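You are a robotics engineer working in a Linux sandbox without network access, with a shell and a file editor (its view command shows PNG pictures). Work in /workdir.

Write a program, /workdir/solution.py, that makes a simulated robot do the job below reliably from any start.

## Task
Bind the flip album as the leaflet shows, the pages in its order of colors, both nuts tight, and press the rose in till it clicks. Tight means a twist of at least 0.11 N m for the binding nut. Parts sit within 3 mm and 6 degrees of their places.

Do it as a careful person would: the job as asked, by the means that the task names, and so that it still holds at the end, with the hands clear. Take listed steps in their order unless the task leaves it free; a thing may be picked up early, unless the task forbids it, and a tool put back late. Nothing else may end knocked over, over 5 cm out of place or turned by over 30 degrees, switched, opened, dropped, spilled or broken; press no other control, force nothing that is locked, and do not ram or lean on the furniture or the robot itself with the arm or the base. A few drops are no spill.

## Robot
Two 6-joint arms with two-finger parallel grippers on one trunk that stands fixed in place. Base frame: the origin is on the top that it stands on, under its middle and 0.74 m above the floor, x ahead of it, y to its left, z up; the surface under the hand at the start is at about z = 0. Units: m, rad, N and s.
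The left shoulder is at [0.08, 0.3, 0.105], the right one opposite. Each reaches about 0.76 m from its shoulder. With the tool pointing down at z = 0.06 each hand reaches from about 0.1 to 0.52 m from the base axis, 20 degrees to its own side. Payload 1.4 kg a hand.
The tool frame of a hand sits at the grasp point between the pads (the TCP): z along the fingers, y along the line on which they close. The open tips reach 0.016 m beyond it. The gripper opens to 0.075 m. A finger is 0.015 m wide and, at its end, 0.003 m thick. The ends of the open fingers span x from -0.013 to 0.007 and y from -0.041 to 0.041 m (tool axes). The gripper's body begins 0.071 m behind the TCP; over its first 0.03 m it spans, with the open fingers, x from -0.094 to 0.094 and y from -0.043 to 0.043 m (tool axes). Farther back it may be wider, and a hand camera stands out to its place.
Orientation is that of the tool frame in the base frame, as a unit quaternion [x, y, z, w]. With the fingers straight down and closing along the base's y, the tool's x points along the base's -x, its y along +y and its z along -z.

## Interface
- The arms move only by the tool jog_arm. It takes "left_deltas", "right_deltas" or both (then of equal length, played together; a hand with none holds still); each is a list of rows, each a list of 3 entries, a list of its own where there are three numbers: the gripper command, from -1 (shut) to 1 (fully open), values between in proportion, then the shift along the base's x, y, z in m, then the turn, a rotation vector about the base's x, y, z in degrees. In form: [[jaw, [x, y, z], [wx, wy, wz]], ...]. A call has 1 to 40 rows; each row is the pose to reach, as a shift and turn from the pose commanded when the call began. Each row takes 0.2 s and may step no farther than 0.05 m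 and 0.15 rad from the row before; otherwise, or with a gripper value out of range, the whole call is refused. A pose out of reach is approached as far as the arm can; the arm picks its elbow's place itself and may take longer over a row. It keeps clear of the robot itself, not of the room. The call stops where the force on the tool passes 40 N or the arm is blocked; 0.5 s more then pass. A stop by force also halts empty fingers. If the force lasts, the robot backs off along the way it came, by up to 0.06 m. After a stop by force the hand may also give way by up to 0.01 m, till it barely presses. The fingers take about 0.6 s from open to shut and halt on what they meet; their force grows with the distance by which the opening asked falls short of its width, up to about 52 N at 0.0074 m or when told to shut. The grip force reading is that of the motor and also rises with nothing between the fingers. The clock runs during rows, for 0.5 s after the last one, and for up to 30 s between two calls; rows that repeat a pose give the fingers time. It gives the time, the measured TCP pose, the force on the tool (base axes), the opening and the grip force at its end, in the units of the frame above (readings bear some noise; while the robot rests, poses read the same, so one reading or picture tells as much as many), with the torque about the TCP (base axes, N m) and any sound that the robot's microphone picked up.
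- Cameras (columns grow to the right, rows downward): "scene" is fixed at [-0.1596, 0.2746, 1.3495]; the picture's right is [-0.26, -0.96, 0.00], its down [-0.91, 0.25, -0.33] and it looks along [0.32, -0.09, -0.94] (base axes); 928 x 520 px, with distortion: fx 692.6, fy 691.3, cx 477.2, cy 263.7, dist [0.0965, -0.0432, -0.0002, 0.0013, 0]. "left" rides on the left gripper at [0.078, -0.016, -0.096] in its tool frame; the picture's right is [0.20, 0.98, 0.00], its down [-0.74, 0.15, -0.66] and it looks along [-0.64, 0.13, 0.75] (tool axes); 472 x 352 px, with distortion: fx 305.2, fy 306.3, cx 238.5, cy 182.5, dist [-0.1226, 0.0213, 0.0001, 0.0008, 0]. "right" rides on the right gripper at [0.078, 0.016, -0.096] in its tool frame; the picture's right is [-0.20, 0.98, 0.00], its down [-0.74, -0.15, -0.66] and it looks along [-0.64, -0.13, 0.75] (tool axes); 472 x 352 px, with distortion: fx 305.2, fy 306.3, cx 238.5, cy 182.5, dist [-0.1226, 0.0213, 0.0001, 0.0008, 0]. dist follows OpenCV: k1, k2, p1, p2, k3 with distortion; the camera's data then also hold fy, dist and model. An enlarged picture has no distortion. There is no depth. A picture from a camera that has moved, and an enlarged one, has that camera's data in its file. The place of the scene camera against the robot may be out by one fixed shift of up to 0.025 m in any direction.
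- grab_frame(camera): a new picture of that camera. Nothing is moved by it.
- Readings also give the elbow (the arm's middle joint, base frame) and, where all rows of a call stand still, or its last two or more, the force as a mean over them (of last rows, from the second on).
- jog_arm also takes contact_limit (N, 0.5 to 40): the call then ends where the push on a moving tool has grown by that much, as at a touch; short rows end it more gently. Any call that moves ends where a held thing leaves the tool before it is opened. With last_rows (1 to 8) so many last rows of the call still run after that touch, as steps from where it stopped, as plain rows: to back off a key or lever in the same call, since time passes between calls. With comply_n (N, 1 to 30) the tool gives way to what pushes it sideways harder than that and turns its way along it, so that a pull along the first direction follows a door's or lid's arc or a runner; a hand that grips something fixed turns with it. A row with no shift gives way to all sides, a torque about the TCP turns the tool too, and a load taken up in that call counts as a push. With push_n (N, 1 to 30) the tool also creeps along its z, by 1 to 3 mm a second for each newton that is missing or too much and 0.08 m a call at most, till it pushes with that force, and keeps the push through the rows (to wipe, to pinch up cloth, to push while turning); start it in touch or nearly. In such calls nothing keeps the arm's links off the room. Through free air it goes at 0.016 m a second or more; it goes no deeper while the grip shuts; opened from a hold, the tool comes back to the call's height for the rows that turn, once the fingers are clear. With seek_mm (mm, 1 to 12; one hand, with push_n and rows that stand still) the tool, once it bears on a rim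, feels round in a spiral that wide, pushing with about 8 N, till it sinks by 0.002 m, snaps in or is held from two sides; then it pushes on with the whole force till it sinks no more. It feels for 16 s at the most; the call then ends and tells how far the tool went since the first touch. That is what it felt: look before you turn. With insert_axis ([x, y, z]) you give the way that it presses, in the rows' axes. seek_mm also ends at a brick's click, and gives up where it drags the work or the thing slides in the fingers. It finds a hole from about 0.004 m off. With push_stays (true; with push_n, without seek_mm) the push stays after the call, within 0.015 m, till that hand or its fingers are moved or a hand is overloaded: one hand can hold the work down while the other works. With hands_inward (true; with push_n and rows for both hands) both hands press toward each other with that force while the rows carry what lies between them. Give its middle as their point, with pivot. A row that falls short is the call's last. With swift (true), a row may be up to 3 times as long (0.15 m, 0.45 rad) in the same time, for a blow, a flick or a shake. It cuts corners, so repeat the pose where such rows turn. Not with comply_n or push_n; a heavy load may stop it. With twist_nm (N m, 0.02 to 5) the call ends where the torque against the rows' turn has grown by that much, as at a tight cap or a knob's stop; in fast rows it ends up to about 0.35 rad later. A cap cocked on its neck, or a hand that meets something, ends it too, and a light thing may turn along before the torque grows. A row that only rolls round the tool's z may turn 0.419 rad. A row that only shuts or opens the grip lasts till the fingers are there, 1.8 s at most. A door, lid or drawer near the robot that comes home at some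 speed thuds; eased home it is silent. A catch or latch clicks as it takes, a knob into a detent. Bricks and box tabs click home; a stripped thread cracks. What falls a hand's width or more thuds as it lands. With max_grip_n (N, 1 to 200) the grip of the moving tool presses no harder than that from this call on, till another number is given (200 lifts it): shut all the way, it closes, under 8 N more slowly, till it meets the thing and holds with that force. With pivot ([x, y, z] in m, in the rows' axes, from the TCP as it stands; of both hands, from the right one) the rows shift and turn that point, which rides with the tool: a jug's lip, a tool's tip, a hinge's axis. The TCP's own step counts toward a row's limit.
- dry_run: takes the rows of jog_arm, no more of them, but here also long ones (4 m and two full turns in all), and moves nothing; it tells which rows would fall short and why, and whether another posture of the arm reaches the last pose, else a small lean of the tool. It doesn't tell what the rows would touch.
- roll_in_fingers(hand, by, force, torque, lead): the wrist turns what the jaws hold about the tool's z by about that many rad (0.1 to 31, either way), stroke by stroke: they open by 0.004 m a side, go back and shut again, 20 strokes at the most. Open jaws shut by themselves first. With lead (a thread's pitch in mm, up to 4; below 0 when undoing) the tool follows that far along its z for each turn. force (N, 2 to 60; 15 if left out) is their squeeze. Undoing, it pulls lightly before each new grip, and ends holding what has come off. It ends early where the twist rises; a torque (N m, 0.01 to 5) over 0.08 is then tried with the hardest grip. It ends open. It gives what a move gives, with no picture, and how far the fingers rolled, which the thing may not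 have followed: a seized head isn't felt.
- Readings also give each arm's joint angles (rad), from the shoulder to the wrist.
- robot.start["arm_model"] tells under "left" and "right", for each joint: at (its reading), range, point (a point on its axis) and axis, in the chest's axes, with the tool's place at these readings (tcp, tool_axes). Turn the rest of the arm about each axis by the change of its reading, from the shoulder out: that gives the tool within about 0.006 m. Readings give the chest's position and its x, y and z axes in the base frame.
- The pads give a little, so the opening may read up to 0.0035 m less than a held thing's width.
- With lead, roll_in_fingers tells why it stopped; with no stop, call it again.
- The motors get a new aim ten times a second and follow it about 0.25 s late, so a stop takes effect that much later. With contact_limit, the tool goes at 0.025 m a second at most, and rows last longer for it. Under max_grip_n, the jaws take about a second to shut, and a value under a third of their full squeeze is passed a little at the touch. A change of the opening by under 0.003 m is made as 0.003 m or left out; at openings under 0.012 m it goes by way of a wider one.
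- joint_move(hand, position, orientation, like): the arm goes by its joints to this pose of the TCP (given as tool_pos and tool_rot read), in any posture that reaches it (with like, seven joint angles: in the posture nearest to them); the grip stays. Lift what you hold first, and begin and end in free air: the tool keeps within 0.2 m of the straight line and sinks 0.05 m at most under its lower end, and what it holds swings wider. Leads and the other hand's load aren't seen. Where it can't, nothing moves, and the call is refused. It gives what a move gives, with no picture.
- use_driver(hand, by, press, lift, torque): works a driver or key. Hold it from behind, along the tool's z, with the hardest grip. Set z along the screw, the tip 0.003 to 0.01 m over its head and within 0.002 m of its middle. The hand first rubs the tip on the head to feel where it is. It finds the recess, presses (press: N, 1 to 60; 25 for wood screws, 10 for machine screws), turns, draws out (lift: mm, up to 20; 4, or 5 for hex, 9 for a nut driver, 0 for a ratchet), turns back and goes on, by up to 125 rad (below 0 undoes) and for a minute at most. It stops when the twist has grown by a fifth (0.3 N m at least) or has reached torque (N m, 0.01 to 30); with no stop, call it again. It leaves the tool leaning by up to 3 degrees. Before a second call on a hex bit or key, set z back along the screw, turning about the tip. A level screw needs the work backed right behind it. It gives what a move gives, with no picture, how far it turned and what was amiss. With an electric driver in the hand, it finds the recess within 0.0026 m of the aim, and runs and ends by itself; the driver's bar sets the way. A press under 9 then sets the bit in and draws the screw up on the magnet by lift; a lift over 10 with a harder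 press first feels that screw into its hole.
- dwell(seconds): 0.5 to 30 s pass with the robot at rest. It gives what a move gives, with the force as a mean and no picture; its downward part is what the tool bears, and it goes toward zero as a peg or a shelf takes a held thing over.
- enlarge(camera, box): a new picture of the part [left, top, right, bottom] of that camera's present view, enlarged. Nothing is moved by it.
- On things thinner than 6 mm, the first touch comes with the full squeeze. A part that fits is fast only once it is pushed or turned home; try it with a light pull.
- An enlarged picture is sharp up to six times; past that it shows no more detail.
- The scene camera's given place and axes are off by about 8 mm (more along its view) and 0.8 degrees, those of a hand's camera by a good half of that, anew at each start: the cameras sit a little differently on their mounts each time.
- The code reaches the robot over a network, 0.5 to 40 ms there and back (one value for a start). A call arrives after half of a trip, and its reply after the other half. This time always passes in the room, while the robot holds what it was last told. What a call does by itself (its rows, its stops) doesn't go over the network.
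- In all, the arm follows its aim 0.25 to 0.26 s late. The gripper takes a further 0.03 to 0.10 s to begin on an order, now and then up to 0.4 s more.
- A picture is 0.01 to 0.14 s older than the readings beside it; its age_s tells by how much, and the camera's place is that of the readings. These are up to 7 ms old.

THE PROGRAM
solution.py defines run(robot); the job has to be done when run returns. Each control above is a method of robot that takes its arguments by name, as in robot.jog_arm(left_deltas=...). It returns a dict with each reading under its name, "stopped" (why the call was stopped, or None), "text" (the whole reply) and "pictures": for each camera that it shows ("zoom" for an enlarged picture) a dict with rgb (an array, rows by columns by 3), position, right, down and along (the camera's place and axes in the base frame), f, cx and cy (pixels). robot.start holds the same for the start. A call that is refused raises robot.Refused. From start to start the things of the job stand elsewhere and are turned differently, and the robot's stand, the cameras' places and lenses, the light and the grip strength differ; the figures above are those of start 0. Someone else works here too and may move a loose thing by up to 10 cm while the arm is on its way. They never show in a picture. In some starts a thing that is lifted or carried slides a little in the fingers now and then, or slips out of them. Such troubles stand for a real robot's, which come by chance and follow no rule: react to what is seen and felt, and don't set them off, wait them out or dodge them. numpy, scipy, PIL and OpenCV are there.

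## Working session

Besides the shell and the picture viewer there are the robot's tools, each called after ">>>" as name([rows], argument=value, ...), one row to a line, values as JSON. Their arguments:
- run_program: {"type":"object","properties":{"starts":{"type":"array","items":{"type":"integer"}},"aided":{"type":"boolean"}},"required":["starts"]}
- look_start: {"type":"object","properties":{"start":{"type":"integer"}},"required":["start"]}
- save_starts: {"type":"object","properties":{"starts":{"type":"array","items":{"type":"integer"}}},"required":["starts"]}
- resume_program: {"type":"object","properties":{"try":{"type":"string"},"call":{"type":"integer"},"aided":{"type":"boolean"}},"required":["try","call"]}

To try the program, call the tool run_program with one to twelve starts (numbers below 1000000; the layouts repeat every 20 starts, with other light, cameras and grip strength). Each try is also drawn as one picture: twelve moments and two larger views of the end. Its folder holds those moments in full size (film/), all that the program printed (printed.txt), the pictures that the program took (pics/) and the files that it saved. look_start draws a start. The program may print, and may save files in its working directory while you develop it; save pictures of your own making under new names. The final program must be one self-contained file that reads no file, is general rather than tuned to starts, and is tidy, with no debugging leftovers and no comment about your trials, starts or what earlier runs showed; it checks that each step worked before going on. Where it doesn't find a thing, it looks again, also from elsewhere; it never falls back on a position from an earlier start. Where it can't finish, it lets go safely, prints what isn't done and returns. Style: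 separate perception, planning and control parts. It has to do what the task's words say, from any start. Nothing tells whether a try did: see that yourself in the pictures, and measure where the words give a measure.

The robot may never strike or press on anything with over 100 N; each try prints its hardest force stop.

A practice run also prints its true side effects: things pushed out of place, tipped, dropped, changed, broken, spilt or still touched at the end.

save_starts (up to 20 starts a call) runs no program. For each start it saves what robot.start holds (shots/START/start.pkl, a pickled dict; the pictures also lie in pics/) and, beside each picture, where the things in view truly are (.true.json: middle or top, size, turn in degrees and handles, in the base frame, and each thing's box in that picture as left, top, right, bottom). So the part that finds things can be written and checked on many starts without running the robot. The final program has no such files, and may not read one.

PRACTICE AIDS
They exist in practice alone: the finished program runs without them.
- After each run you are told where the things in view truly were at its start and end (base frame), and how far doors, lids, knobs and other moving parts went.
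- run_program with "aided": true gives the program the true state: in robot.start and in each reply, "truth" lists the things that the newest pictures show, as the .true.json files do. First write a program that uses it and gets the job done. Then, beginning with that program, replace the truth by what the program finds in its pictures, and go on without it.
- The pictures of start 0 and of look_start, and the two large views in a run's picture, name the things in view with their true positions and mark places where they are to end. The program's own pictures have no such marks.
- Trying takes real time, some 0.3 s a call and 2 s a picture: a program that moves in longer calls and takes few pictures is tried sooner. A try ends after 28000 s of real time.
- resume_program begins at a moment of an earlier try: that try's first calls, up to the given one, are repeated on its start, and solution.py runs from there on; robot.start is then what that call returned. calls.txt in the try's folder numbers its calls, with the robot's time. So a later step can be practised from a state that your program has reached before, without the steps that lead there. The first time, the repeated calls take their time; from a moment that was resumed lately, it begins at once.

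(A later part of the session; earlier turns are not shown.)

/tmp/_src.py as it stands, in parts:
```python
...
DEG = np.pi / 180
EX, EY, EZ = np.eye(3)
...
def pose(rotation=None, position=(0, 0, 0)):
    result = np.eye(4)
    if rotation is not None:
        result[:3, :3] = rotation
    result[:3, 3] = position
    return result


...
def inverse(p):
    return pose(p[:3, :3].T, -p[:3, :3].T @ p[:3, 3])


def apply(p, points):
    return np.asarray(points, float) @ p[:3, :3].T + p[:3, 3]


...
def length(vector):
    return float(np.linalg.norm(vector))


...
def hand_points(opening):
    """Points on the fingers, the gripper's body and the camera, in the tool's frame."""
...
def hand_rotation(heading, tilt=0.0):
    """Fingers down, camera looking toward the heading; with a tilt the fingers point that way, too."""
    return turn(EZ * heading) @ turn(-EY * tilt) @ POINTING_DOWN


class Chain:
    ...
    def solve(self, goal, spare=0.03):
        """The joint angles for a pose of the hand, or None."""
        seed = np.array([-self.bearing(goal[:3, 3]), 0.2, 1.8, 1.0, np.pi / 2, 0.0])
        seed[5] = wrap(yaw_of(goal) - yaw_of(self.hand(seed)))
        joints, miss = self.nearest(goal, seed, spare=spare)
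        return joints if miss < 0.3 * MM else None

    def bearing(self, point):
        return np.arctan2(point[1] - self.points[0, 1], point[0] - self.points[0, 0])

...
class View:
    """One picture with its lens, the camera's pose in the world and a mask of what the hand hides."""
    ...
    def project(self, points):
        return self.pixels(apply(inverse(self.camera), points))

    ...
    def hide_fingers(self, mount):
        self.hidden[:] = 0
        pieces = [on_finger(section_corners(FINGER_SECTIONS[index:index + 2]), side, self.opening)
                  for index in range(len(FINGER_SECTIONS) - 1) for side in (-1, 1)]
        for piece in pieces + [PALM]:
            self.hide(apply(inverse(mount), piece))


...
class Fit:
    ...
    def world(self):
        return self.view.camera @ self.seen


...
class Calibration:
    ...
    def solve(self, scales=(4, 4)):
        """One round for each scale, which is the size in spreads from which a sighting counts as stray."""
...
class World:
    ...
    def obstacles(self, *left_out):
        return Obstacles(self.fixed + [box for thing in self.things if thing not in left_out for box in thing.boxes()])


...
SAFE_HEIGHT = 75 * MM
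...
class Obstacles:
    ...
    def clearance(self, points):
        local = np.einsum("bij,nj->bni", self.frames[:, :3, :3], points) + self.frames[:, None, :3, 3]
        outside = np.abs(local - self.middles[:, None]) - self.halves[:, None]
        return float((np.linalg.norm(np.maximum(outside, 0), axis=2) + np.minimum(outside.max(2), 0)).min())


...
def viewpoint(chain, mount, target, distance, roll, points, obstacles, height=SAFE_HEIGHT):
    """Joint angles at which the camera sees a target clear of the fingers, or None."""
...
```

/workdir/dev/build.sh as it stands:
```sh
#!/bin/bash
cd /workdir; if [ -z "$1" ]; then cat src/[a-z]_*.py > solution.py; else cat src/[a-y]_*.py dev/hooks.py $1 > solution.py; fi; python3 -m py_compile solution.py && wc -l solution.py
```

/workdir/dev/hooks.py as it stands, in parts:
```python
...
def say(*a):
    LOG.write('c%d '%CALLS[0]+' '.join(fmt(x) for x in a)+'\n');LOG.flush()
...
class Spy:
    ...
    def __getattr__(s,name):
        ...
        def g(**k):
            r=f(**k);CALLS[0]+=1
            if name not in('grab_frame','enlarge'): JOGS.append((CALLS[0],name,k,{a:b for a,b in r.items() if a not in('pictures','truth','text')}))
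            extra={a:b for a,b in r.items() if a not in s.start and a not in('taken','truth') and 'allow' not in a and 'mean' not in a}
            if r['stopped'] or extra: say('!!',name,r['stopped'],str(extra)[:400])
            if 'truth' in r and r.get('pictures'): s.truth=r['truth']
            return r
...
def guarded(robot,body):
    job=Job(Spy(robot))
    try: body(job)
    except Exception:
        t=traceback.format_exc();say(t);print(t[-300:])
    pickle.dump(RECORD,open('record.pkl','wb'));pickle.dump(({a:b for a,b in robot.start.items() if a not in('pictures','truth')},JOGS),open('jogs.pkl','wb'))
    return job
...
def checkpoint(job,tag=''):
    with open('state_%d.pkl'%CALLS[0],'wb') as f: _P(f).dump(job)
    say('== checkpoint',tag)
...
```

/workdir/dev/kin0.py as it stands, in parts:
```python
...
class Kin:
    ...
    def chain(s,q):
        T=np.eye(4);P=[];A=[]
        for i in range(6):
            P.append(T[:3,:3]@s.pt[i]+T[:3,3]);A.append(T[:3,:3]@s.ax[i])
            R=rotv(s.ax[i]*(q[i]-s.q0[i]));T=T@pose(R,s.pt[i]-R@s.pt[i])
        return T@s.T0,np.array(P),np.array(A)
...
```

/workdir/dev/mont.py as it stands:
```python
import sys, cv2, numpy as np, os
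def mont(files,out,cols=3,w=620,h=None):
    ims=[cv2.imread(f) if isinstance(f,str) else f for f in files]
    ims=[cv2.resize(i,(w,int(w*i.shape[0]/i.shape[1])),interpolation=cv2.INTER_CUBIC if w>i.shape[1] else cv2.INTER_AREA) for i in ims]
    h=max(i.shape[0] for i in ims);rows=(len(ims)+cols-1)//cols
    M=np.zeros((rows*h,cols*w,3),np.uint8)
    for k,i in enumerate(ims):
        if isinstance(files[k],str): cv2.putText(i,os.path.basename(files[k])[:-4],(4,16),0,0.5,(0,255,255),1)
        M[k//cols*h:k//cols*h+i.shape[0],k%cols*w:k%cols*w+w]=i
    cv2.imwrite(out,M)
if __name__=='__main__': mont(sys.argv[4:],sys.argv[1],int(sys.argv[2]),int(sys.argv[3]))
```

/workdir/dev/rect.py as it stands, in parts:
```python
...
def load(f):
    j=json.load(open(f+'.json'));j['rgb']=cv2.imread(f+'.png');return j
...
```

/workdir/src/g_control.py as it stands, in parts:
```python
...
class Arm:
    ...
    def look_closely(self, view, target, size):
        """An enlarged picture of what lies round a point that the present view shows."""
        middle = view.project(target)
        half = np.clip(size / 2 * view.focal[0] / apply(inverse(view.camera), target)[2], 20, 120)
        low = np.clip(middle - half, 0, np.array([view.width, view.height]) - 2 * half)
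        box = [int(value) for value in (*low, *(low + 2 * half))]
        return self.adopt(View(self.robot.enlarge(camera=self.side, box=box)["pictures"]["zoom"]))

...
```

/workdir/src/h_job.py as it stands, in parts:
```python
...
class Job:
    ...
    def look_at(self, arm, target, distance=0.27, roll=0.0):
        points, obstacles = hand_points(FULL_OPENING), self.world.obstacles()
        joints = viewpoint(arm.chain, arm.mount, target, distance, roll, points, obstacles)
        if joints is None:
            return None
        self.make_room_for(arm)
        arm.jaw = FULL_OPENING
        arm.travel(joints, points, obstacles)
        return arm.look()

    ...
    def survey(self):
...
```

>>> run_program(starts=[20,24,29,34,38,26], aided=true)

```text
start 20: the program ran to its end; ended at 82 s after 51 calls; force stops 0; side effects: none; picture: runs/020_start20/film.png
truly, at the start (base frame, m): back cover middle [0.164, 0.191, 0.031], turned 152.0 degrees; spacer strip middle [0.435, 0.306, 0.017], turned 0.0 degrees; album page middle [0.34, 0.031, 0.019], turned -90.0 degrees; spacer strip middle [0.435, 0.263, 0.017], turned 0.0 degrees; album page middle [0.254, 0.401, 0.019], turned -90.0 degrees; spacer strip middle [0.435, 0.22, 0.017], turned 0.0 degrees; album page middle [0.426, 0.031, 0.019], turned -90.0 degrees; spacer strip middle [0.435, 0.177, 0.017], turned 0.0 degrees; album page middle [0.426, 0.401, 0.019], turned -90.0 degrees; spacer strip middle [0.435, 0.134, 0.017], turned 0.0 degrees; album page middle [0.254, 0.031, 0.017], turned -90.0 degrees; front cover middle [0.34, 0.405, 0.017], turned -90.0 degrees; binding nut middle [0.365, -0.126, 0.015], turned -45.0 degrees; binding nut middle [0.336, -0.183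, 0.01], turned 19.0 degrees; paper rose middle [0.207, 0.57, 0.016], turned 97.0 degrees; spacer rest middle [0.435, 0.22, 0.011], turned -90.0 degrees
truly, at the end (base frame, m): back cover middle [0.164, 0.191, 0.031], turned 152.0 degrees; spacer strip middle [0.435, 0.306, 0.017], turned 0.0 degrees; album page middle [0.34, 0.031, 0.019], turned -90.0 degrees; spacer strip middle [0.435, 0.263, 0.017], turned 0.0 degrees; album page middle [0.254, 0.401, 0.019], turned -90.0 degrees; spacer strip middle [0.435, 0.22, 0.017], turned 0.0 degrees; album page middle [0.426, 0.031, 0.019], turned -90.0 degrees; spacer strip middle [0.435, 0.177, 0.017], turned 0.0 degrees; album page middle [0.426, 0.401, 0.019], turned -90.0 degrees; spacer strip middle [0.435, 0.134, 0.017], turned 0.0 degrees; album page middle [0.254, 0.031, 0.017], turned -90.0 degrees; front cover middle [0.34, 0.405, 0.017], turned -90.0 degrees; binding nut middle [0.365, -0.126, 0.015], turned -45.0 degrees; binding nut middle [0.336, -0.183, 0.01], turned 19.0 degrees; paper rose middle [0.207, 0.57, 0.016], turned 97.0 degrees; rose holder middle [0.3, 0.535, 0.013], turned -90.0 degrees

start 24: the program ran to its end; ended at 76 s after 45 calls; force stops 0; side effects: none; picture: runs/020_start24/film.png
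truly, at the start (base frame, m): back cover middle [0.142, 0.178, 0.03], turned 19.0 degrees; spacer strip middle [0.439, 0.256, 0.017], turned -1.0 degrees; album page middle [0.339, -0.017, 0.019], turned -91.0 degrees; spacer strip middle [0.439, 0.213, 0.017], turned -1.0 degrees; album page middle [0.261, 0.355, 0.019], turned -91.0 degrees; spacer strip middle [0.438, 0.17, 0.017], turned -1.0 degrees; album page middle [0.425, -0.019, 0.019], turned -91.0 degrees; spacer strip middle [0.437, 0.127, 0.017], turned -1.0 degrees; album page middle [0.433, 0.351, 0.019], turned -91.0 degrees; spacer strip middle [0.436, 0.084, 0.017], turned -1.0 degrees; album page middle [0.253, -0.015, 0.017], turned -91.0 degrees; front cover middle [0.347, 0.357, 0.017], turned -91.0 degrees; binding nut middle [0.105, -0.169, 0.009], turned 59.0 degrees; binding nut middle [0.285, -0.121, 0.015], turned 119.0 degrees; paper rose middle [0.359, 0.364, 0.029], turned 99.0 degrees; page rest middle [0.347, 0.357, 0.011], turned -91.0 degrees
truly, at the end (base frame, m): back cover middle [0.142, 0.178, 0.03], turned 19.0 degrees; spacer strip middle [0.439, 0.256, 0.017], turned -1.0 degrees; album page middle [0.339, -0.017, 0.019], turned -91.0 degrees; spacer strip middle [0.439, 0.213, 0.017], turned -1.0 degrees; album page middle [0.261, 0.355, 0.019], turned -91.0 degrees; spacer strip middle [0.438, 0.17, 0.017], turned -1.0 degrees; album page middle [0.425, -0.019, 0.019], turned -91.0 degrees; spacer strip middle [0.437, 0.127, 0.017], turned -1.0 degrees; album page middle [0.433, 0.351, 0.019], turned -91.0 degrees; spacer strip middle [0.436, 0.084, 0.017], turned -1.0 degrees; album page middle [0.253, -0.015, 0.017], turned -91.0 degrees; front cover middle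 [0.347, 0.357, 0.017], turned -91.0 degrees; binding nut middle [0.105, -0.169, 0.009], turned 59.0 degrees; binding nut middle [0.285, -0.121, 0.015], turned 119.0 degrees; paper rose middle [0.359, 0.364, 0.029], turned 99.0 degrees; page rest middle [0.347, 0.357, 0.011], turned -91.0 degrees

start 29: the program ran to its end; ended at 79 s after 45 calls; force stops 0; side effects: kit gingham is still touched; picture: runs/020_start29/film.png
truly, at the start (base frame, m): back cover middle [0.265, 0.217, 0.033], turned -57.0 degrees; spacer strip middle [0.44, 0.301, 0.017], turned -1.0 degrees; album page middle [0.342, 0.027, 0.019], turned -91.0 degrees; spacer strip middle [0.44, 0.258, 0.017], turned -1.0 degrees; album page middle [0.26, 0.398, 0.019], turned -91.0 degrees; spacer strip middle [0.439, 0.215, 0.017], turned -1.0 degrees; album page middle [0.428, 0.026, 0.019], turned -91.0 degrees; spacer strip middle [0.439, 0.172, 0.017], turned -1.0 degrees; album page middle [0.432, 0.396, 0.019], turned -91.0 degrees; spacer strip middle [0.438, 0.129, 0.017], turned -1.0 degrees; album page middle [0.256, 0.028, 0.017], turned -91.0 degrees; front cover middle [0.346, 0.401, 0.017], turned -91.0 degrees; binding nut middle [0.1, -0.025, 0.009], turned 0.0 degrees; binding nut middle [0.284, -0.069, 0.015], turned 15.0 degrees; paper rose middle [0.323, 0.648, 0.011], turned 58.0 degrees; spacer rest middle [0.439, 0.215, 0.011], turned -91.0 degrees
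truly, at the end (base frame, m): back cover middle [0.265, 0.217, 0.033], turned -57.0 degrees; spacer strip middle [0.44, 0.301, 0.017], turned -1.0 degrees; album page middle [0.342, 0.027, 0.019], turned -91.0 degrees; spacer strip middle [0.44, 0.258, 0.017], turned -1.0 degrees; album page middle [0.26, 0.398, 0.019], turned -91.0 degrees; spacer strip middle [0.439, 0.215, 0.017], turned -1.0 degrees; album page middle [0.428, 0.026, 0.019], turned -91.0 degrees; spacer strip middle [0.439, 0.172, 0.017], turned -1.0 degrees; album page middle [0.432, 0.396, 0.019], turned -91.0 degrees; spacer strip middle [0.438, 0.129, 0.017], turned -1.0 degrees; album page middle [0.256, 0.028, 0.017], turned -91.0 degrees; front cover middle [0.346, 0.401, 0.017], turned -91.0 degrees; binding nut middle [0.1, -0.025, 0.009], turned 0.0 degrees; binding nut middle [0.284, -0.069, 0.015], turned 15.0 degrees; paper rose middle [0.323, 0.648, 0.011], turned 58.0 degrees; gingham middle [0.298, 0.764, 0.024], its own corners [[0.328, 0.861, 0.003], [0.226, 0.801, 0.001], [0.268, 0.824, 0.027], [0.417, 0.681, 0.001]], 22% lying open

start 34: the program ran to its end; ended at 81 s after 48 calls; force stops 0; side effects: none; picture: runs/020_start34/film.png
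truly, at the start (base frame, m): back cover middle [0.134, 0.131, 0.027], turned 106.0 degrees; spacer strip middle [0.435, 0.156, 0.017], turned 0.0 degrees; album page middle [0.34, -0.119, 0.019], turned -90.0 degrees; spacer strip middle [0.435, 0.113, 0.017], turned 0.0 degrees; album page middle [0.254, 0.251, 0.019], turned -90.0 degrees; spacer strip middle [0.435, 0.07, 0.017], turned 0.0 degrees; album page middle [0.426, -0.119, 0.019], turned -90.0 degrees; spacer strip middle [0.435, 0.027, 0.017], turned 0.0 degrees; album page middle [0.426, 0.251, 0.019], turned -90.0 degrees; spacer strip middle [0.435, -0.016, 0.017], turned 0.0 degrees; album page middle [0.254, -0.119, 0.017], turned -90.0 degrees; front cover middle [0.34, 0.255, 0.017], turned -90.0 degrees; binding nut middle [0.182, -0.182, 0.009], turned -157.0 degrees; binding nut middle [0.515, -0.34, 0.011], turned -168.0 degrees; paper rose middle [0.336, 0.399, 0.016], turned -123.0 degrees; page rest middle [0.34, 0.255, 0.011], turned -90.0 degrees
truly, at the end (base frame, m): back cover middle [0.134, 0.131, 0.027], turned 106.0 degrees; spacer strip middle [0.435, 0.156, 0.017], turned 0.0 degrees; album page middle [0.34, -0.119, 0.019], turned -90.0 degrees; spacer strip middle [0.435, 0.113, 0.017], turned 0.0 degrees; album page middle [0.254, 0.251, 0.019], turned -90.0 degrees; spacer strip middle [0.435, 0.07, 0.017], turned 0.0 degrees; album page middle [0.426, -0.119, 0.019], turned -90.0 degrees; spacer strip middle [0.435, 0.027, 0.017], turned 0.0 degrees; album page middle [0.426, 0.251, 0.019], turned -90.0 degrees; spacer strip middle [0.435, -0.016, 0.017], turned 0.0 degrees; album page middle [0.254, -0.119, 0.017], turned -90.0 degrees; front cover middle [0.34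, 0.255, 0.017], turned -90.0 degrees; binding nut middle [0.182, -0.182, 0.009], turned -157.0 degrees; binding nut middle [0.515, -0.34, 0.011], turned -168.0 degrees; paper rose middle [0.336, 0.399, 0.016], turned -123.0 degrees; rose holder middle [0.3, 0.385, 0.013], turned -90.0 degrees

start 38: the program ran to its end; ended at 55 s after 39 calls; force stops 0; side effects: none; picture: runs/020_start38/film.png
truly, at the start (base frame, m): back cover middle [0.193, 0.064, 0.033], turned -11.0 degrees; spacer strip middle [0.385, 0.206, 0.017], turned 0.0 degrees; album page middle [0.29, -0.069, 0.019], turned -90.0 degrees; spacer strip middle [0.385, 0.163, 0.017], turned 0.0 degrees; album page middle [0.204, 0.301, 0.019], turned -90.0 degrees; spacer strip middle [0.385, 0.12, 0.017], turned 0.0 degrees; album page middle [0.376, -0.069, 0.019], turned -90.0 degrees; spacer strip middle [0.385, 0.077, 0.017], turned 0.0 degrees; album page middle [0.376, 0.301, 0.019], turned -90.0 degrees; spacer strip middle [0.385, 0.034, 0.017], turned 0.0 degrees; album page middle [0.204, -0.069, 0.017], turned -90.0 degrees; front cover middle [0.29, 0.305, 0.017], turned -90.0 degrees; binding nut middle [0.088, -0.106, 0.009], turned -121.0 degrees; binding nut middle [0.402, -0.269, 0.015], turned -54.0 degrees; page rest middle [0.29, 0.305, 0.011], turned -90.0 degrees; spacer rest middle [0.385, 0.12, 0.011], turned -90.0 degrees
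truly, at the end (base frame, m): back cover middle [0.193, 0.064, 0.033], turned -11.0 degrees; spacer strip middle [0.385, 0.206, 0.017], turned 0.0 degrees; album page middle [0.29, -0.069, 0.019], turned -90.0 degrees; spacer strip middle [0.385, 0.163, 0.017], turned 0.0 degrees; album page middle [0.204, 0.301, 0.019], turned -90.0 degrees; spacer strip middle [0.385, 0.12, 0.017], turned 0.0 degrees; album page middle [0.376, -0.069, 0.019], turned -90.0 degrees; spacer strip middle [0.385, 0.077, 0.017], turned 0.0 degrees; album page middle [0.376, 0.301, 0.019], turned -90.0 degrees; spacer strip middle [0.385, 0.034, 0.017], turned 0.0 degrees; album page middle [0.204, -0.069, 0.017], turned -90.0 degrees; front cover middle [0.29, 0.305, 0.017], turned -90.0 degrees; binding nut middle [0.088, -0.106, 0.009], turned -121.0 degrees; binding nut middle [0.402, -0.269, 0.015], turned -54.0 degrees; page rest middle [0.29, 0.305, 0.011], turned -90.0 degrees; spacer rest middle [0.385, 0.12, 0.011], turned -90.0 degrees

start 26: the program ran to its end; ended at 85 s after 51 calls; force stops 0; side effects: none; picture: runs/020_start26/film.png
truly, at the start (base frame, m): back cover middle [0.162, 0.193, 0.031], turned -153.0 degrees; spacer strip middle [0.432, 0.257, 0.017], turned 0.0 degrees; album page middle [0.338, -0.018, 0.019], turned -90.0 degrees; spacer strip middle [0.432, 0.214, 0.017], turned 0.0 degrees; album page middle [0.25, 0.352, 0.019], turned -90.0 degrees; spacer strip middle [0.432, 0.171, 0.017], turned 0.0 degrees; album page middle [0.424, -0.018, 0.019], turned -90.0 degrees; spacer strip middle [0.432, 0.128, 0.017], turned 0.0 degrees; album page middle [0.422, 0.352, 0.019], turned -90.0 degrees; spacer strip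 middle [0.432, 0.085, 0.017], turned 0.0 degrees; album page middle [0.252, -0.018, 0.017], turned -90.0 degrees; front cover middle [0.336, 0.356, 0.017], turned -90.0 degrees; binding nut middle [0.225, -0.243, 0.011], turned -28.0 degrees; binding nut middle [0.353, -0.21, 0.015], turned 174.0 degrees; paper rose middle [0.34, 0.455, 0.016], turned -116.0 degrees; page rest middle [0.336, 0.356, 0.011], turned -90.0 degrees
truly, at the end (base frame, m): back cover middle [0.162, 0.193, 0.031], turned -153.0 degrees; spacer strip middle [0.432, 0.257, 0.017], turned 0.0 degrees; album page middle [0.338, -0.018, 0.019], turned -90.0 degrees; spacer strip middle [0.432, 0.214, 0.017], turned 0.0 degrees; album page middle [0.25, 0.352, 0.019], turned -90.0 degrees; spacer strip middle [0.432, 0.171, 0.017], turned 0.0 degrees; album page middle [0.424, -0.018, 0.019], turned -90.0 degrees; spacer strip middle [0.432, 0.128, 0.017], turned 0.0 degrees; album page middle [0.422, 0.352, 0.019], turned -90.0 degrees; spacer strip middle [0.432, 0.085, 0.017], turned 0.0 degrees; album page middle [0.252, -0.018, 0.017], turned -90.0 degrees; front cover middle [0.336, 0.356, 0.017], turned -90.0 degrees; binding nut middle [0.225, -0.243, 0.011], turned -28.0 degrees; binding nut middle [0.353, -0.21, 0.015], turned 174.0 degrees; paper rose middle [0.34, 0.455, 0.016], turned -116.0 degrees; rose holder middle [0.296, 0.486, 0.013], turned -90.0 degrees
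```

```bash
cd /workdir && cat >> dev/load.py <<'E'
def kept(run):
    out=[]
    for r in pickle.load(open(run+'/record.pkl','rb')):
        if r.get('jpg') is None: continue
        f,c,d=r['lens'];C=r['camera']
        v=View(dict(rgb=cv2.imdecode(r['jpg'],1),f=f[0],fy=f[1],cx=c[0],cy=c[1],dist=d,right=C[:3,0],down=C[:3,1],along=C[:3,2],position=C[:3,3]),C)
        v.joints,v.opening=r['joints'],r['opening'];v.hide_fingers(r['mount']);v.rec=r;out.append(v)
    return out
E
cat > dev/t8.py <<'E'
from load import *
rows=[]
for run in sorted(glob.glob('runs/020_*')):
    V=[v for v in kept(run) if v.rec.get('target',{}).get('name')=='paper rose']
    print(run,[(v.rgb.shape[:2],round(v.focal[0])) for v in V])
    row=[cv2.resize(v.rgb[...,::-1],(290,290),interpolation=cv2.INTER_AREA) for v in V][:5]
    if row: rows.append(np.hstack(row+[np.zeros((290,290,3),np.uint8)]*(5-len(row))))
cv2.imwrite('v/a.png',np.vstack(rows))
E
python3 dev/t8.py; grep -h 'no\|hover\|!!\|Error' runs/020_start{29,38,34}/log.txt | cut -c1-200
```

```text
runs/020_start20 [((351, 472), 922), ((351, 472), 817)]
runs/020_start24 [((351, 472), 936), ((351, 472), 834)]
runs/020_start26 [((351, 472), 945), ((351, 472), 831)]
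runs/020_start29 [((351, 472), 928), ((351, 472), 823)]
runs/020_start34 [((351, 472), 872), ((351, 472), 757)]
runs/020_start38 []
c39 noview paper rose 0
c39 noview paper rose 80
c39 noview paper rose -80
c42 !! enlarge None {'3.04 times; it has an f, cx and cy of its own': ''}
c42 hover True 0 0 (351, 472, 3)
c45 !! enlarge None {'2.70 times; it has an f, cx and cy of its own': ''}
c45 hover True 25 0 (351, 472, 3)
c39 noview paper rose 0
c39 noview paper rose 80
c39 noview paper rose -80
c39 nohover paper rose 0
c39 nohover paper rose 25
c39 noview binding nut 0
c39 noview binding nut 80
c39 noview binding nut -80
c39 nohover binding nut 0
c42 !! enlarge None {'2.61 times; it has an f, cx and cy of its own': ''}
c42 hover True 25 0 (351, 472, 3)
c42 noview paper rose 0
c42 noview paper rose 80
c42 noview paper rose -80
c45 !! enlarge None {'2.86 times; it has an f, cx and cy of its own': ''}
c45 hover True 0 0 (351, 472, 3)
c48 !! enlarge None {'2.48 times; it has an f, cx and cy of its own': ''}
c48 hover True 25 0 (351, 472, 3)
```

View /workdir/v/a.png

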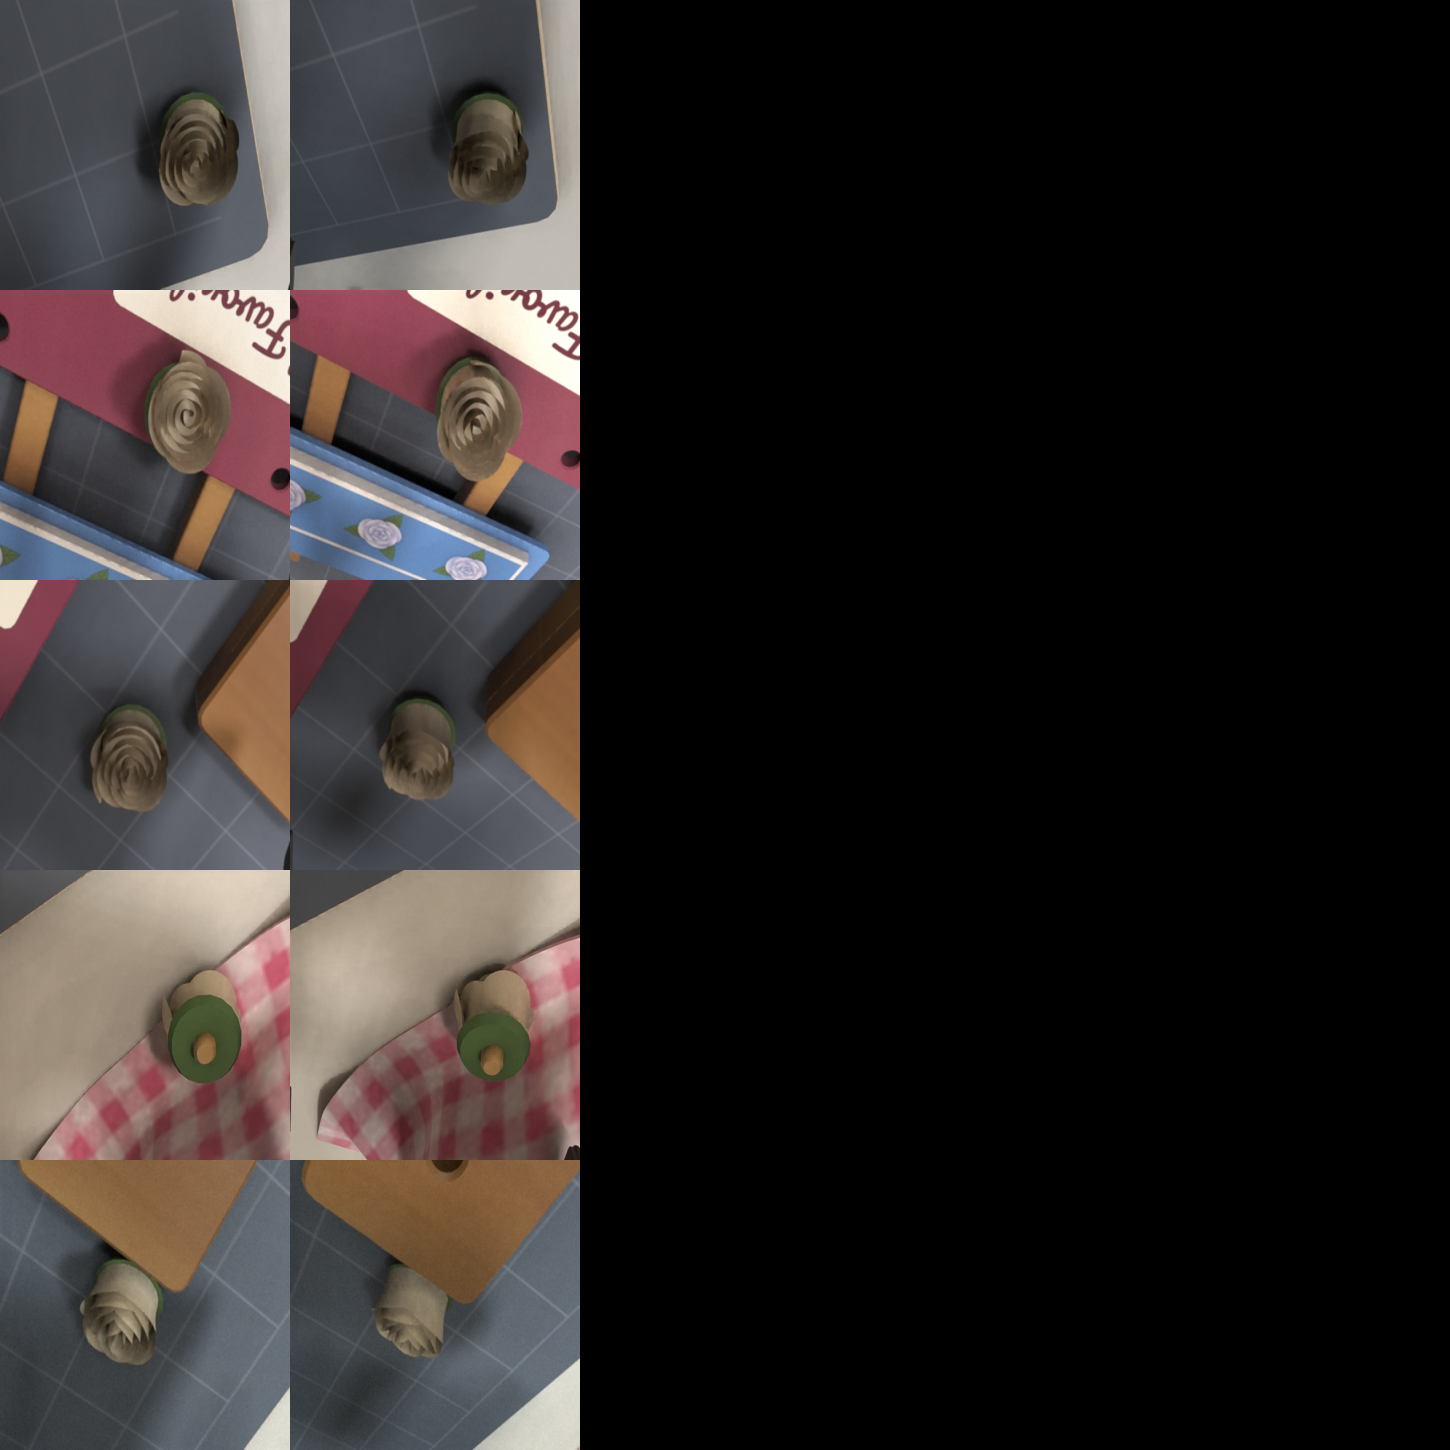

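```bash
cd /workdir && python3 - <<'E'
p='src/g_control.py';s=open(p).read()
s=s.replace('''        middle = view.project(target)
        half = np.clip(size / 2 * view.focal[0] / apply(inverse(view.camera), target)[2], 20, 120)
        low = np.clip(middle - half, 0, np.array([view.width, view.height]) - 2 * half)
''','''        whole = np.array([view.width, view.height])
        half = whole / 2 * np.clip(size * view.focal[1] / view.height / apply(inverse(view.camera), target)[2], 1 / 6, 0.7)
        low = np.clip(view.project(target) - half, 0, whole - 2 * half)
''')
open(p,'w').write(s)
p='src/h_job.py';s=open(p).read()
s=s.replace('''        joints = viewpoint(arm.chain, arm.mount, target, distance, roll, points, obstacles)
''','''        height = min(SAFE_HEIGHT, distance - 0.15)
        joints = viewpoint(arm.chain, arm.mount, target, distance, roll, points, obstacles, height)
''')
open(p,'w').write(s)
p='dev/hooks.py';s=open(p).read()
s=s.replace("and 'allow' not in a","and 'times;' not in a and 'allow' not in a")
open(p,'w').write(s)
E
cat > dev/e7.py <<'E'
def body(job):
    KEEP[0]=True
    job.survey()
    checkpoint(job,'surveyed')
    T=[];
    for r in RECORD:
        for t in (r['truth'] if isinstance(r['truth'],list) else r['truth'].get('things',[])):
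            if t['name'] in('paper rose','binding nut') and not any(length(np.subtract(t['centre'],u['centre']))<.01 for u in T): T.append(t)
    probe=not any(t['name']=='paper rose' and t['centre'][0]>.15 for t in T)
    if not any(t['name']=='paper rose' for t in T): T.append(dict(name='paper rose',centre=[.144,.35,.016],tilt=0))
    for t in sorted(T,key=lambda t:t['name']):
        arm=job.left if t['name']=='paper rose' else job.right
        P=np.array(t['centre'])
        for d,roll in ((.21,0),(.21,80),(.21,-80)):
            v=job.look_at(arm,P,d,roll*DEG)
            if v is None: say('noview',t['name'],roll);continue
            z=arm.look_closely(v,P,.07);z.record['target']=t
    if probe:
        for head in (-110,-90,-60,0,60,90,110):
            for tilt in (-35,-20,0,20):
                hand=pose(hand_rotation(arm.chain.bearing(P)+head*DEG,tilt*DEG),P+EZ*.012)
                j=arm.chain.solve(hand)
                if j is None: say('probe',head,tilt,'noik');continue
                r=arm.robot.dry_run(left_deltas=[arm.row(arm.chain.plain.hand(j))])
                say('probe',head,tilt,job.world.obstacles().clearance(apply(hand,hand_points(.036)))*1e3,r['text'][:260].replace('\n',' '))
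def run(robot):
    guarded(robot,body)
E
sed -i "s/            r=f(\*\*k);CALLS\[0\]+=1/            r=f(**k);CALLS[0]+=1\n            if name=='dry_run': return r/" dev/hooks.py; dev/build.sh dev/e7.py
```

```text
1630 solution.py
```

>>> run_program(starts=[40,44,49,54,58,46], aided=true)

```text
start 40: the program ran to its end; ended at 105 s after 67 calls; force stops 0; side effects: none; picture: runs/021_start40/film.png
truly, at the start (base frame, m): back cover middle [0.164, 0.191, 0.031], turned 152.0 degrees; spacer strip middle [0.435, 0.306, 0.017], turned 0.0 degrees; album page middle [0.34, 0.031, 0.019], turned -90.0 degrees; spacer strip middle [0.435, 0.263, 0.017], turned 0.0 degrees; album page middle [0.254, 0.401, 0.019], turned -90.0 degrees; spacer strip middle [0.435, 0.22, 0.017], turned 0.0 degrees; album page middle [0.426, 0.031, 0.019], turned -90.0 degrees; spacer strip middle [0.435, 0.177, 0.017], turned 0.0 degrees; album page middle [0.426, 0.401, 0.019], turned -90.0 degrees; spacer strip middle [0.435, 0.134, 0.017], turned 0.0 degrees; album page middle [0.254, 0.031, 0.017], turned -90.0 degrees; front cover middle [0.34, 0.405, 0.017], turned -90.0 degrees; binding nut middle [0.365, -0.126, 0.015], turned -45.0 degrees; binding nut middle [0.336, -0.183, 0.01], turned 19.0 degrees; paper rose middle [0.207, 0.57, 0.016], turned 97.0 degrees; spacer rest middle [0.435, 0.22, 0.011], turned -90.0 degrees
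truly, at the end (base frame, m): back cover middle [0.164, 0.191, 0.031], turned 152.0 degrees; spacer strip middle [0.435, 0.306, 0.017], turned 0.0 degrees; album page middle [0.34, 0.031, 0.019], turned -90.0 degrees; spacer strip middle [0.435, 0.263, 0.017], turned 0.0 degrees; album page middle [0.254, 0.401, 0.019], turned -90.0 degrees; spacer strip middle [0.435, 0.22, 0.017], turned 0.0 degrees; album page middle [0.426, 0.031, 0.019], turned -90.0 degrees; spacer strip middle [0.435, 0.177, 0.017], turned 0.0 degrees; album page middle [0.426, 0.401, 0.019], turned -90.0 degrees; spacer strip middle [0.435, 0.134, 0.017], turned 0.0 degrees; album page middle [0.254, 0.031, 0.017], turned -90.0 degrees; front cover middle [0.34, 0.405, 0.017], turned -90.0 degrees; binding nut middle [0.365, -0.126, 0.015], turned -45.0 degrees; binding nut middle [0.336, -0.183, 0.01], turned 19.0 degrees; paper rose middle [0.207, 0.57, 0.016], turned 97.0 degrees; rose holder middle [0.3, 0.535, 0.013], turned -90.0 degrees

start 44: the program ran to its end; ended at 106 s after 67 calls; force stops 0; side effects: none; picture: runs/021_start44/film.png
truly, at the start (base frame, m): back cover middle [0.142, 0.178, 0.03], turned 19.0 degrees; spacer strip middle [0.439, 0.256, 0.017], turned -1.0 degrees; album page middle [0.339, -0.017, 0.019], turned -91.0 degrees; spacer strip middle [0.439, 0.213, 0.017], turned -1.0 degrees; album page middle [0.261, 0.355, 0.019], turned -91.0 degrees; spacer strip middle [0.438, 0.17, 0.017], turned -1.0 degrees; album page middle [0.425, -0.019, 0.019], turned -91.0 degrees; spacer strip middle [0.437, 0.127, 0.017], turned -1.0 degrees; album page middle [0.433, 0.351, 0.019], turned -91.0 degrees; spacer strip middle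 [0.436, 0.084, 0.017], turned -1.0 degrees; album page middle [0.253, -0.015, 0.017], turned -91.0 degrees; front cover middle [0.347, 0.357, 0.017], turned -91.0 degrees; binding nut middle [0.105, -0.169, 0.009], turned 59.0 degrees; paper rose middle [0.359, 0.364, 0.029], turned 99.0 degrees; page rest middle [0.347, 0.357, 0.011], turned -91.0 degrees; spacer rest middle [0.438, 0.17, 0.011], turned -91.0 degrees
truly, at the end (base frame, m): back cover middle [0.142, 0.178, 0.03], turned 19.0 degrees; spacer strip middle [0.439, 0.256, 0.017], turned -1.0 degrees; album page middle [0.339, -0.017, 0.019], turned -91.0 degrees; spacer strip middle [0.439, 0.213, 0.017], turned -1.0 degrees; album page middle [0.261, 0.355, 0.019], turned -91.0 degrees; spacer strip middle [0.438, 0.17, 0.017], turned -1.0 degrees; album page middle [0.425, -0.019, 0.019], turned -91.0 degrees; spacer strip middle [0.437, 0.127, 0.017], turned -1.0 degrees; album page middle [0.433, 0.351, 0.019], turned -91.0 degrees; spacer strip middle [0.436, 0.084, 0.017], turned -1.0 degrees; album page middle [0.253, -0.015, 0.017], turned -91.0 degrees; front cover middle [0.347, 0.357, 0.017], turned -91.0 degrees; binding nut middle [0.105, -0.169, 0.009], turned 59.0 degrees; binding nut middle [0.285, -0.121, 0.015], turned 119.0 degrees; paper rose middle [0.359, 0.364, 0.029], turned 99.0 degrees; page rest middle [0.347, 0.357, 0.011], turned -91.0 degrees

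start 49: the program ran to its end; ended at 105 s after 58 calls; force stops 0; side effects: none; picture: runs/021_start49/film.png
truly, at the start (base frame, m): back cover middle [0.265, 0.217, 0.033], turned -57.0 degrees; spacer strip middle [0.44, 0.301, 0.017], turned -1.0 degrees; album page middle [0.342, 0.027, 0.019], turned -91.0 degrees; spacer strip middle [0.44, 0.258, 0.017], turned -1.0 degrees; album page middle [0.26, 0.398, 0.019], turned -91.0 degrees; spacer strip middle [0.439, 0.215, 0.017], turned -1.0 degrees; album page middle [0.428, 0.026, 0.019], turned -91.0 degrees; spacer strip middle [0.439, 0.172, 0.017], turned -1.0 degrees; album page middle [0.432, 0.396, 0.019], turned -91.0 degrees; spacer strip middle [0.438, 0.129, 0.017], turned -1.0 degrees; album page middle [0.256, 0.028, 0.017], turned -91.0 degrees; front cover middle [0.346, 0.401, 0.017], turned -91.0 degrees; binding nut middle [0.1, -0.025, 0.009], turned 0.0 degrees; binding nut middle [0.284, -0.069, 0.015], turned 15.0 degrees; paper rose middle [0.323, 0.648, 0.011], turned 58.0 degrees; spacer rest middle [0.439, 0.215, 0.011], turned -91.0 degrees
truly, at the end (base frame, m): back cover middle [0.265, 0.217, 0.033], turned -57.0 degrees; spacer strip middle [0.44, 0.301, 0.017], turned -1.0 degrees; album page middle [0.342, 0.027, 0.019], turned -91.0 degrees; spacer strip middle [0.44, 0.258, 0.017], turned -1.0 degrees; album page middle [0.26, 0.398, 0.019], turned -91.0 degrees; spacer strip middle [0.439, 0.215, 0.017], turned -1.0 degrees; album page middle [0.428, 0.026, 0.019], turned -91.0 degrees; spacer strip middle [0.439, 0.172, 0.017], turned -1.0 degrees; album page middle [0.432, 0.396, 0.019], turned -91.0 degrees; spacer strip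 middle [0.438, 0.129, 0.017], turned -1.0 degrees; album page middle [0.256, 0.028, 0.017], turned -91.0 degrees; front cover middle [0.346, 0.401, 0.017], turned -91.0 degrees; binding nut middle [0.1, -0.025, 0.009], turned 0.0 degrees; binding nut middle [0.284, -0.069, 0.015], turned 15.0 degrees; paper rose middle [0.323, 0.648, 0.011], turned 58.0 degrees; gingham middle [0.298, 0.764, 0.024], its own corners [[0.328, 0.861, 0.003], [0.226, 0.801, 0.001], [0.268, 0.824, 0.027], [0.417, 0.681, 0.001]], 22% lying open

start 54: the program ran to its end; ended at 112 s after 67 calls; force stops 0; side effects: none; picture: runs/021_start54/film.png
truly, at the start (base frame, m): back cover middle [0.134, 0.131, 0.027], turned 106.0 degrees; spacer strip middle [0.435, 0.156, 0.017], turned 0.0 degrees; album page middle [0.34, -0.119, 0.019], turned -90.0 degrees; spacer strip middle [0.435, 0.113, 0.017], turned 0.0 degrees; album page middle [0.254, 0.251, 0.019], turned -90.0 degrees; spacer strip middle [0.435, 0.07, 0.017], turned 0.0 degrees; album page middle [0.426, -0.119, 0.019], turned -90.0 degrees; spacer strip middle [0.435, 0.027, 0.017], turned 0.0 degrees; album page middle [0.426, 0.251, 0.019], turned -90.0 degrees; spacer strip middle [0.435, -0.016, 0.017], turned 0.0 degrees; album page middle [0.254, -0.119, 0.017], turned -90.0 degrees; front cover middle [0.34, 0.255, 0.017], turned -90.0 degrees; binding nut middle [0.182, -0.182, 0.009], turned -157.0 degrees; binding nut middle [0.515, -0.34, 0.011], turned -168.0 degrees; paper rose middle [0.336, 0.399, 0.016], turned -123.0 degrees; page rest middle [0.34, 0.255, 0.011], turned -90.0 degrees
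truly, at the end (base frame, m): back cover middle [0.134, 0.131, 0.027], turned 106.0 degrees; spacer strip middle [0.435, 0.156, 0.017], turned 0.0 degrees; album page middle [0.34, -0.119, 0.019], turned -90.0 degrees; spacer strip middle [0.435, 0.113, 0.017], turned 0.0 degrees; album page middle [0.254, 0.251, 0.019], turned -90.0 degrees; spacer strip middle [0.435, 0.07, 0.017], turned 0.0 degrees; album page middle [0.426, -0.119, 0.019], turned -90.0 degrees; spacer strip middle [0.435, 0.027, 0.017], turned 0.0 degrees; album page middle [0.426, 0.251, 0.019], turned -90.0 degrees; spacer strip middle [0.435, -0.016, 0.017], turned 0.0 degrees; album page middle [0.254, -0.119, 0.017], turned -90.0 degrees; front cover middle [0.34, 0.255, 0.017], turned -90.0 degrees; binding nut middle [0.182, -0.182, 0.009], turned -157.0 degrees; binding nut middle [0.515, -0.34, 0.011], turned -168.0 degrees; paper rose middle [0.336, 0.399, 0.016], turned -123.0 degrees; rose holder middle [0.3, 0.385, 0.013], turned -90.0 degrees

start 58: the program ran to its end; ended at 110 s after 94 calls; force stops 0; side effects: none; picture: runs/021_start58/film.png
truly, at the start (base frame, m): back cover middle [0.193, 0.064, 0.033], turned -11.0 degrees; spacer strip middle [0.385, 0.206, 0.017], turned 0.0 degrees; album page middle [0.29, -0.069, 0.019], turned -90.0 degrees; spacer strip middle [0.385, 0.163, 0.017], turned 0.0 degrees; album page middle [0.204, 0.301, 0.019], turned -90.0 degrees; spacer strip middle [0.385, 0.12, 0.017], turned 0.0 degrees; album page middle [0.376, -0.069, 0.019], turned -90.0 degrees; spacer strip middle [0.385, 0.077, 0.017], turned 0.0 degrees; album page middle [0.376, 0.301, 0.019], turned -90.0 degrees; spacer strip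 middle [0.385, 0.034, 0.017], turned 0.0 degrees; album page middle [0.204, -0.069, 0.017], turned -90.0 degrees; front cover middle [0.29, 0.305, 0.017], turned -90.0 degrees; binding nut middle [0.088, -0.106, 0.009], turned -121.0 degrees; binding nut middle [0.402, -0.269, 0.015], turned -54.0 degrees; paper rose middle [0.144, 0.35, 0.016], turned 129.0 degrees; page rest middle [0.29, 0.305, 0.011], turned -90.0 degrees
truly, at the end (base frame, m): back cover middle [0.193, 0.064, 0.033], turned -11.0 degrees; spacer strip middle [0.385, 0.206, 0.017], turned 0.0 degrees; album page middle [0.29, -0.069, 0.019], turned -90.0 degrees; spacer strip middle [0.385, 0.163, 0.017], turned 0.0 degrees; album page middle [0.204, 0.301, 0.019], turned -90.0 degrees; spacer strip middle [0.385, 0.12, 0.017], turned 0.0 degrees; album page middle [0.376, -0.069, 0.019], turned -90.0 degrees; spacer strip middle [0.385, 0.077, 0.017], turned 0.0 degrees; album page middle [0.376, 0.301, 0.019], turned -90.0 degrees; album page middle [0.204, -0.069, 0.017], turned -90.0 degrees; front cover middle [0.29, 0.305, 0.017], turned -90.0 degrees; binding nut middle [0.088, -0.106, 0.009], turned -121.0 degrees; binding nut middle [0.402, -0.269, 0.015], turned -54.0 degrees; paper rose middle [0.144, 0.35, 0.016], turned 129.0 degrees; rose holder middle [0.25, 0.435, 0.013], turned -90.0 degrees; page rest middle [0.29, 0.305, 0.011], turned -90.0 degrees

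start 46: the program ran to its end; ended at 109 s after 67 calls; force stops 0; side effects: none; picture: runs/021_start46/film.png
truly, at the start (base frame, m): back cover middle [0.162, 0.193, 0.031], turned -153.0 degrees; spacer strip middle [0.432, 0.257, 0.017], turned 0.0 degrees; album page middle [0.338, -0.018, 0.019], turned -90.0 degrees; spacer strip middle [0.432, 0.214, 0.017], turned 0.0 degrees; album page middle [0.25, 0.352, 0.019], turned -90.0 degrees; spacer strip middle [0.432, 0.171, 0.017], turned 0.0 degrees; album page middle [0.424, -0.018, 0.019], turned -90.0 degrees; spacer strip middle [0.432, 0.128, 0.017], turned 0.0 degrees; album page middle [0.422, 0.352, 0.019], turned -90.0 degrees; spacer strip middle [0.432, 0.085, 0.017], turned 0.0 degrees; album page middle [0.252, -0.018, 0.017], turned -90.0 degrees; front cover middle [0.336, 0.356, 0.017], turned -90.0 degrees; binding nut middle [0.225, -0.243, 0.011], turned -28.0 degrees; binding nut middle [0.353, -0.21, 0.015], turned 174.0 degrees; paper rose middle [0.34, 0.455, 0.016], turned -116.0 degrees; page rest middle [0.336, 0.356, 0.011], turned -90.0 degrees
truly, at the end (base frame, m): back cover middle [0.162, 0.193, 0.031], turned -153.0 degrees; spacer strip middle [0.432, 0.257, 0.017], turned 0.0 degrees; album page middle [0.338, -0.018, 0.019], turned -90.0 degrees; spacer strip middle [0.432, 0.214, 0.017], turned 0.0 degrees; album page middle [0.25, 0.352, 0.019], turned -90.0 degrees; spacer strip middle [0.432, 0.171, 0.017], turned 0.0 degrees; album page middle [0.424, -0.018, 0.019], turned -90.0 degrees; spacer strip middle [0.432, 0.128, 0.017], turned 0.0 degrees; album page middle [0.422, 0.352, 0.019], turned -90.0 degrees; album page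 middle [0.252, -0.018, 0.017], turned -90.0 degrees; front cover middle [0.336, 0.356, 0.017], turned -90.0 degrees; binding nut middle [0.225, -0.243, 0.011], turned -28.0 degrees; binding nut middle [0.353, -0.21, 0.015], turned 174.0 degrees; paper rose middle [0.34, 0.455, 0.016], turned -116.0 degrees; rose holder middle [0.296, 0.486, 0.013], turned -90.0 degrees; page rest middle [0.336, 0.356, 0.011], turned -90.0 degrees
```

```bash
cd /workdir && grep probe runs/021_start58/log.txt | cut -c1-200 | awk '{$1="";print}' | cut -c7-150; grep -h 'noview\|!!' runs/021_*/log.txt | cut -c1-120; cat > dev/t8.py <<'E'
from load import *
rows=[]
for run in sorted(glob.glob('runs/021_*')):
    V=[v for v in kept(run) if 'target' in v.rec][::-1]
    row=[cv2.resize(v.rgb[:,60:411,::-1],(160,160),interpolation=cv2.INTER_AREA) for v in V][:9]
    if row: rows.append(np.hstack(row+[np.zeros((160,160,3),np.uint8)]*(9-len(row))))
cv2.imwrite('v/a.png',np.vstack(rows))
E
python3 dev/t8.py
```

```text
 -110 -35 -3.994 left hand would fall short: row 1 (row 1: the arm would meet the robot's body; short by 0.08 m and 1.99 rad; no clear posture r
 -110 -20 -7.311 left hand would fall short: row 1 (row 1: the arm would meet the robot's body; short by 0.084 m and 1.955 rad; no clear posture
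 -110 0 -5.41 left hand would fall short: row 1 (row 1: the arm would meet the robot's body; short by 0.087 m and 1.902 rad; no clear posture re
 -110 20 -4.959 left hand would fall short: row 1 (row 1: the arm would meet the robot's body; short by 0.087 m and 1.92 rad; no clear posture r
 -90 -35 1.16 left hand would fall short: row 1 (row 1: the arm would meet the robot's body; short by 0.079 m and 1.676 rad; no clear posture re
 -90 -20 3.697 left hand would fall short: row 1 (row 1: the arm would meet the robot's body; short by 0.082 m and 1.588 rad; no clear posture r
 -90 0 -7.041 left hand would fall short: row 1 (row 1: the arm would meet the robot's body; short by 0.087 m and 1.553 rad; no clear posture re
 -90 20 -4.339 left hand would fall short: row 1 (row 1: the arm would meet the robot's body; short by 0.088 m and 1.571 rad; no clear posture r
 -60 -35 0.8898 left hand would fall short: row 1 (row 1: the arm would meet the robot's body; short by 0.077 m and 1.222 rad; no clear posture 
 -60 -20 -0.757 left hand would fall short: row 1 (row 1: the arm would meet the robot's body; short by 0.081 m and 1.1 rad; no clear posture re
 -60 0 3.623 left hand would fall short: row 1 (row 1: the arm would meet the robot's body; short by 0.086 m and 1.03 rad; no clear posture reac
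 -60 20 -14.78 left hand would fall short: row 1 (row 1: the arm would meet the robot's body; short by 0.089 m and 1.082 rad; no clear posture r
 0 -35 1.016 left hand would fall short: row 1 (row 1: the arm would meet the robot's body; short by 0.076 m and 0.663 rad; no clear posture rea
 0 -20 -12.62 left hand would fall short: row 1 (row 1: the arm would meet the robot's body; short by 0.08 m and 0.401 rad; no clear posture rea
 0 0 -38.13 left hand would fall short: row 1 (row 1: the arm would meet the robot's body; short by 0.085 m and 0.035 rad; no clear posture reac
 0 20 -28.87 left hand would fall short: row 1 (row 1: the arm would meet the robot's body; short by 0.09 m and 0.314 rad; no clear posture reac
 60 -35 1.768 left hand would fall short: row 1 (row 1: the arm would meet the robot's body; short by 0.061 m and 0.942 rad; no clear posture re
 60 -20 1.358 left hand would fall short: row 1 (row 1: the arm would meet the robot's body; short by 0.065 m and 0.873 rad; no clear posture re
 60 0 -0.7261 left hand would fall short: row 1 (row 1: the arm would meet the robot's body; short by 0.067 m and 0.82 rad; no clear posture rea
 60 20 -10.5 left hand would fall short: row 1 (row 1: the arm would meet the robot's body; short by 0.066 m and 0.82 rad; no clear posture reac
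 90 -35 5.57 left hand would fall short: row 1 (row 1: the arm would meet the robot's body; short by 0.07 m and 1.484 rad; no clear posture reac
 90 -20 -2.845 left hand would fall short: row 1 (row 1: the arm would meet the robot's body; short by 0.074 m and 1.414 rad; no clear posture r
 90 0 0.3691 left hand would fall short: row 1 (row 1: the arm would meet the robot's body; short by 0.076 m and 1.361 rad; no clear posture rea
 90 20 -3.528 left hand would fall short: row 1 (row 1: the arm would meet the robot's body; short by 0.073 m and 1.326 rad; no clear posture re
 110 -35 -8.219 left hand would fall short: row 1 (row 1: the arm would meet the robot's body; short by 0.074 m and 1.815 rad; no clear posture 
 110 -20 -5.436 left hand would fall short: row 1 (row 1: the arm would meet the robot's body; short by 0.077 m and 1.763 rad; no clear posture 
 110 0 -11.96 left hand would fall short: row 1 (row 1: the arm would meet the robot's body; short by 0.079 m and 1.728 rad; no clear posture re
 110 20 noik
c46 !! jog_arm None {'right hand out of reach, approached as far as the arm can': "row 11 (row 11: the arm would meet th
c39 noview binding nut 0
c39 noview binding nut 80
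c39 noview binding nut -80
c59 !! jog_arm None {'left hand out of reach, approached as far as the arm can': "row 11 (row 11: the arm would meet the
c62 !! jog_arm None {'left hand out of reach, approached as far as the arm can': "row 1 (row 1: the arm would meet the r
c65 !! jog_arm None {'left hand out of reach, approached as far as the arm can': "row 1 (row 1: the arm would meet the r
```

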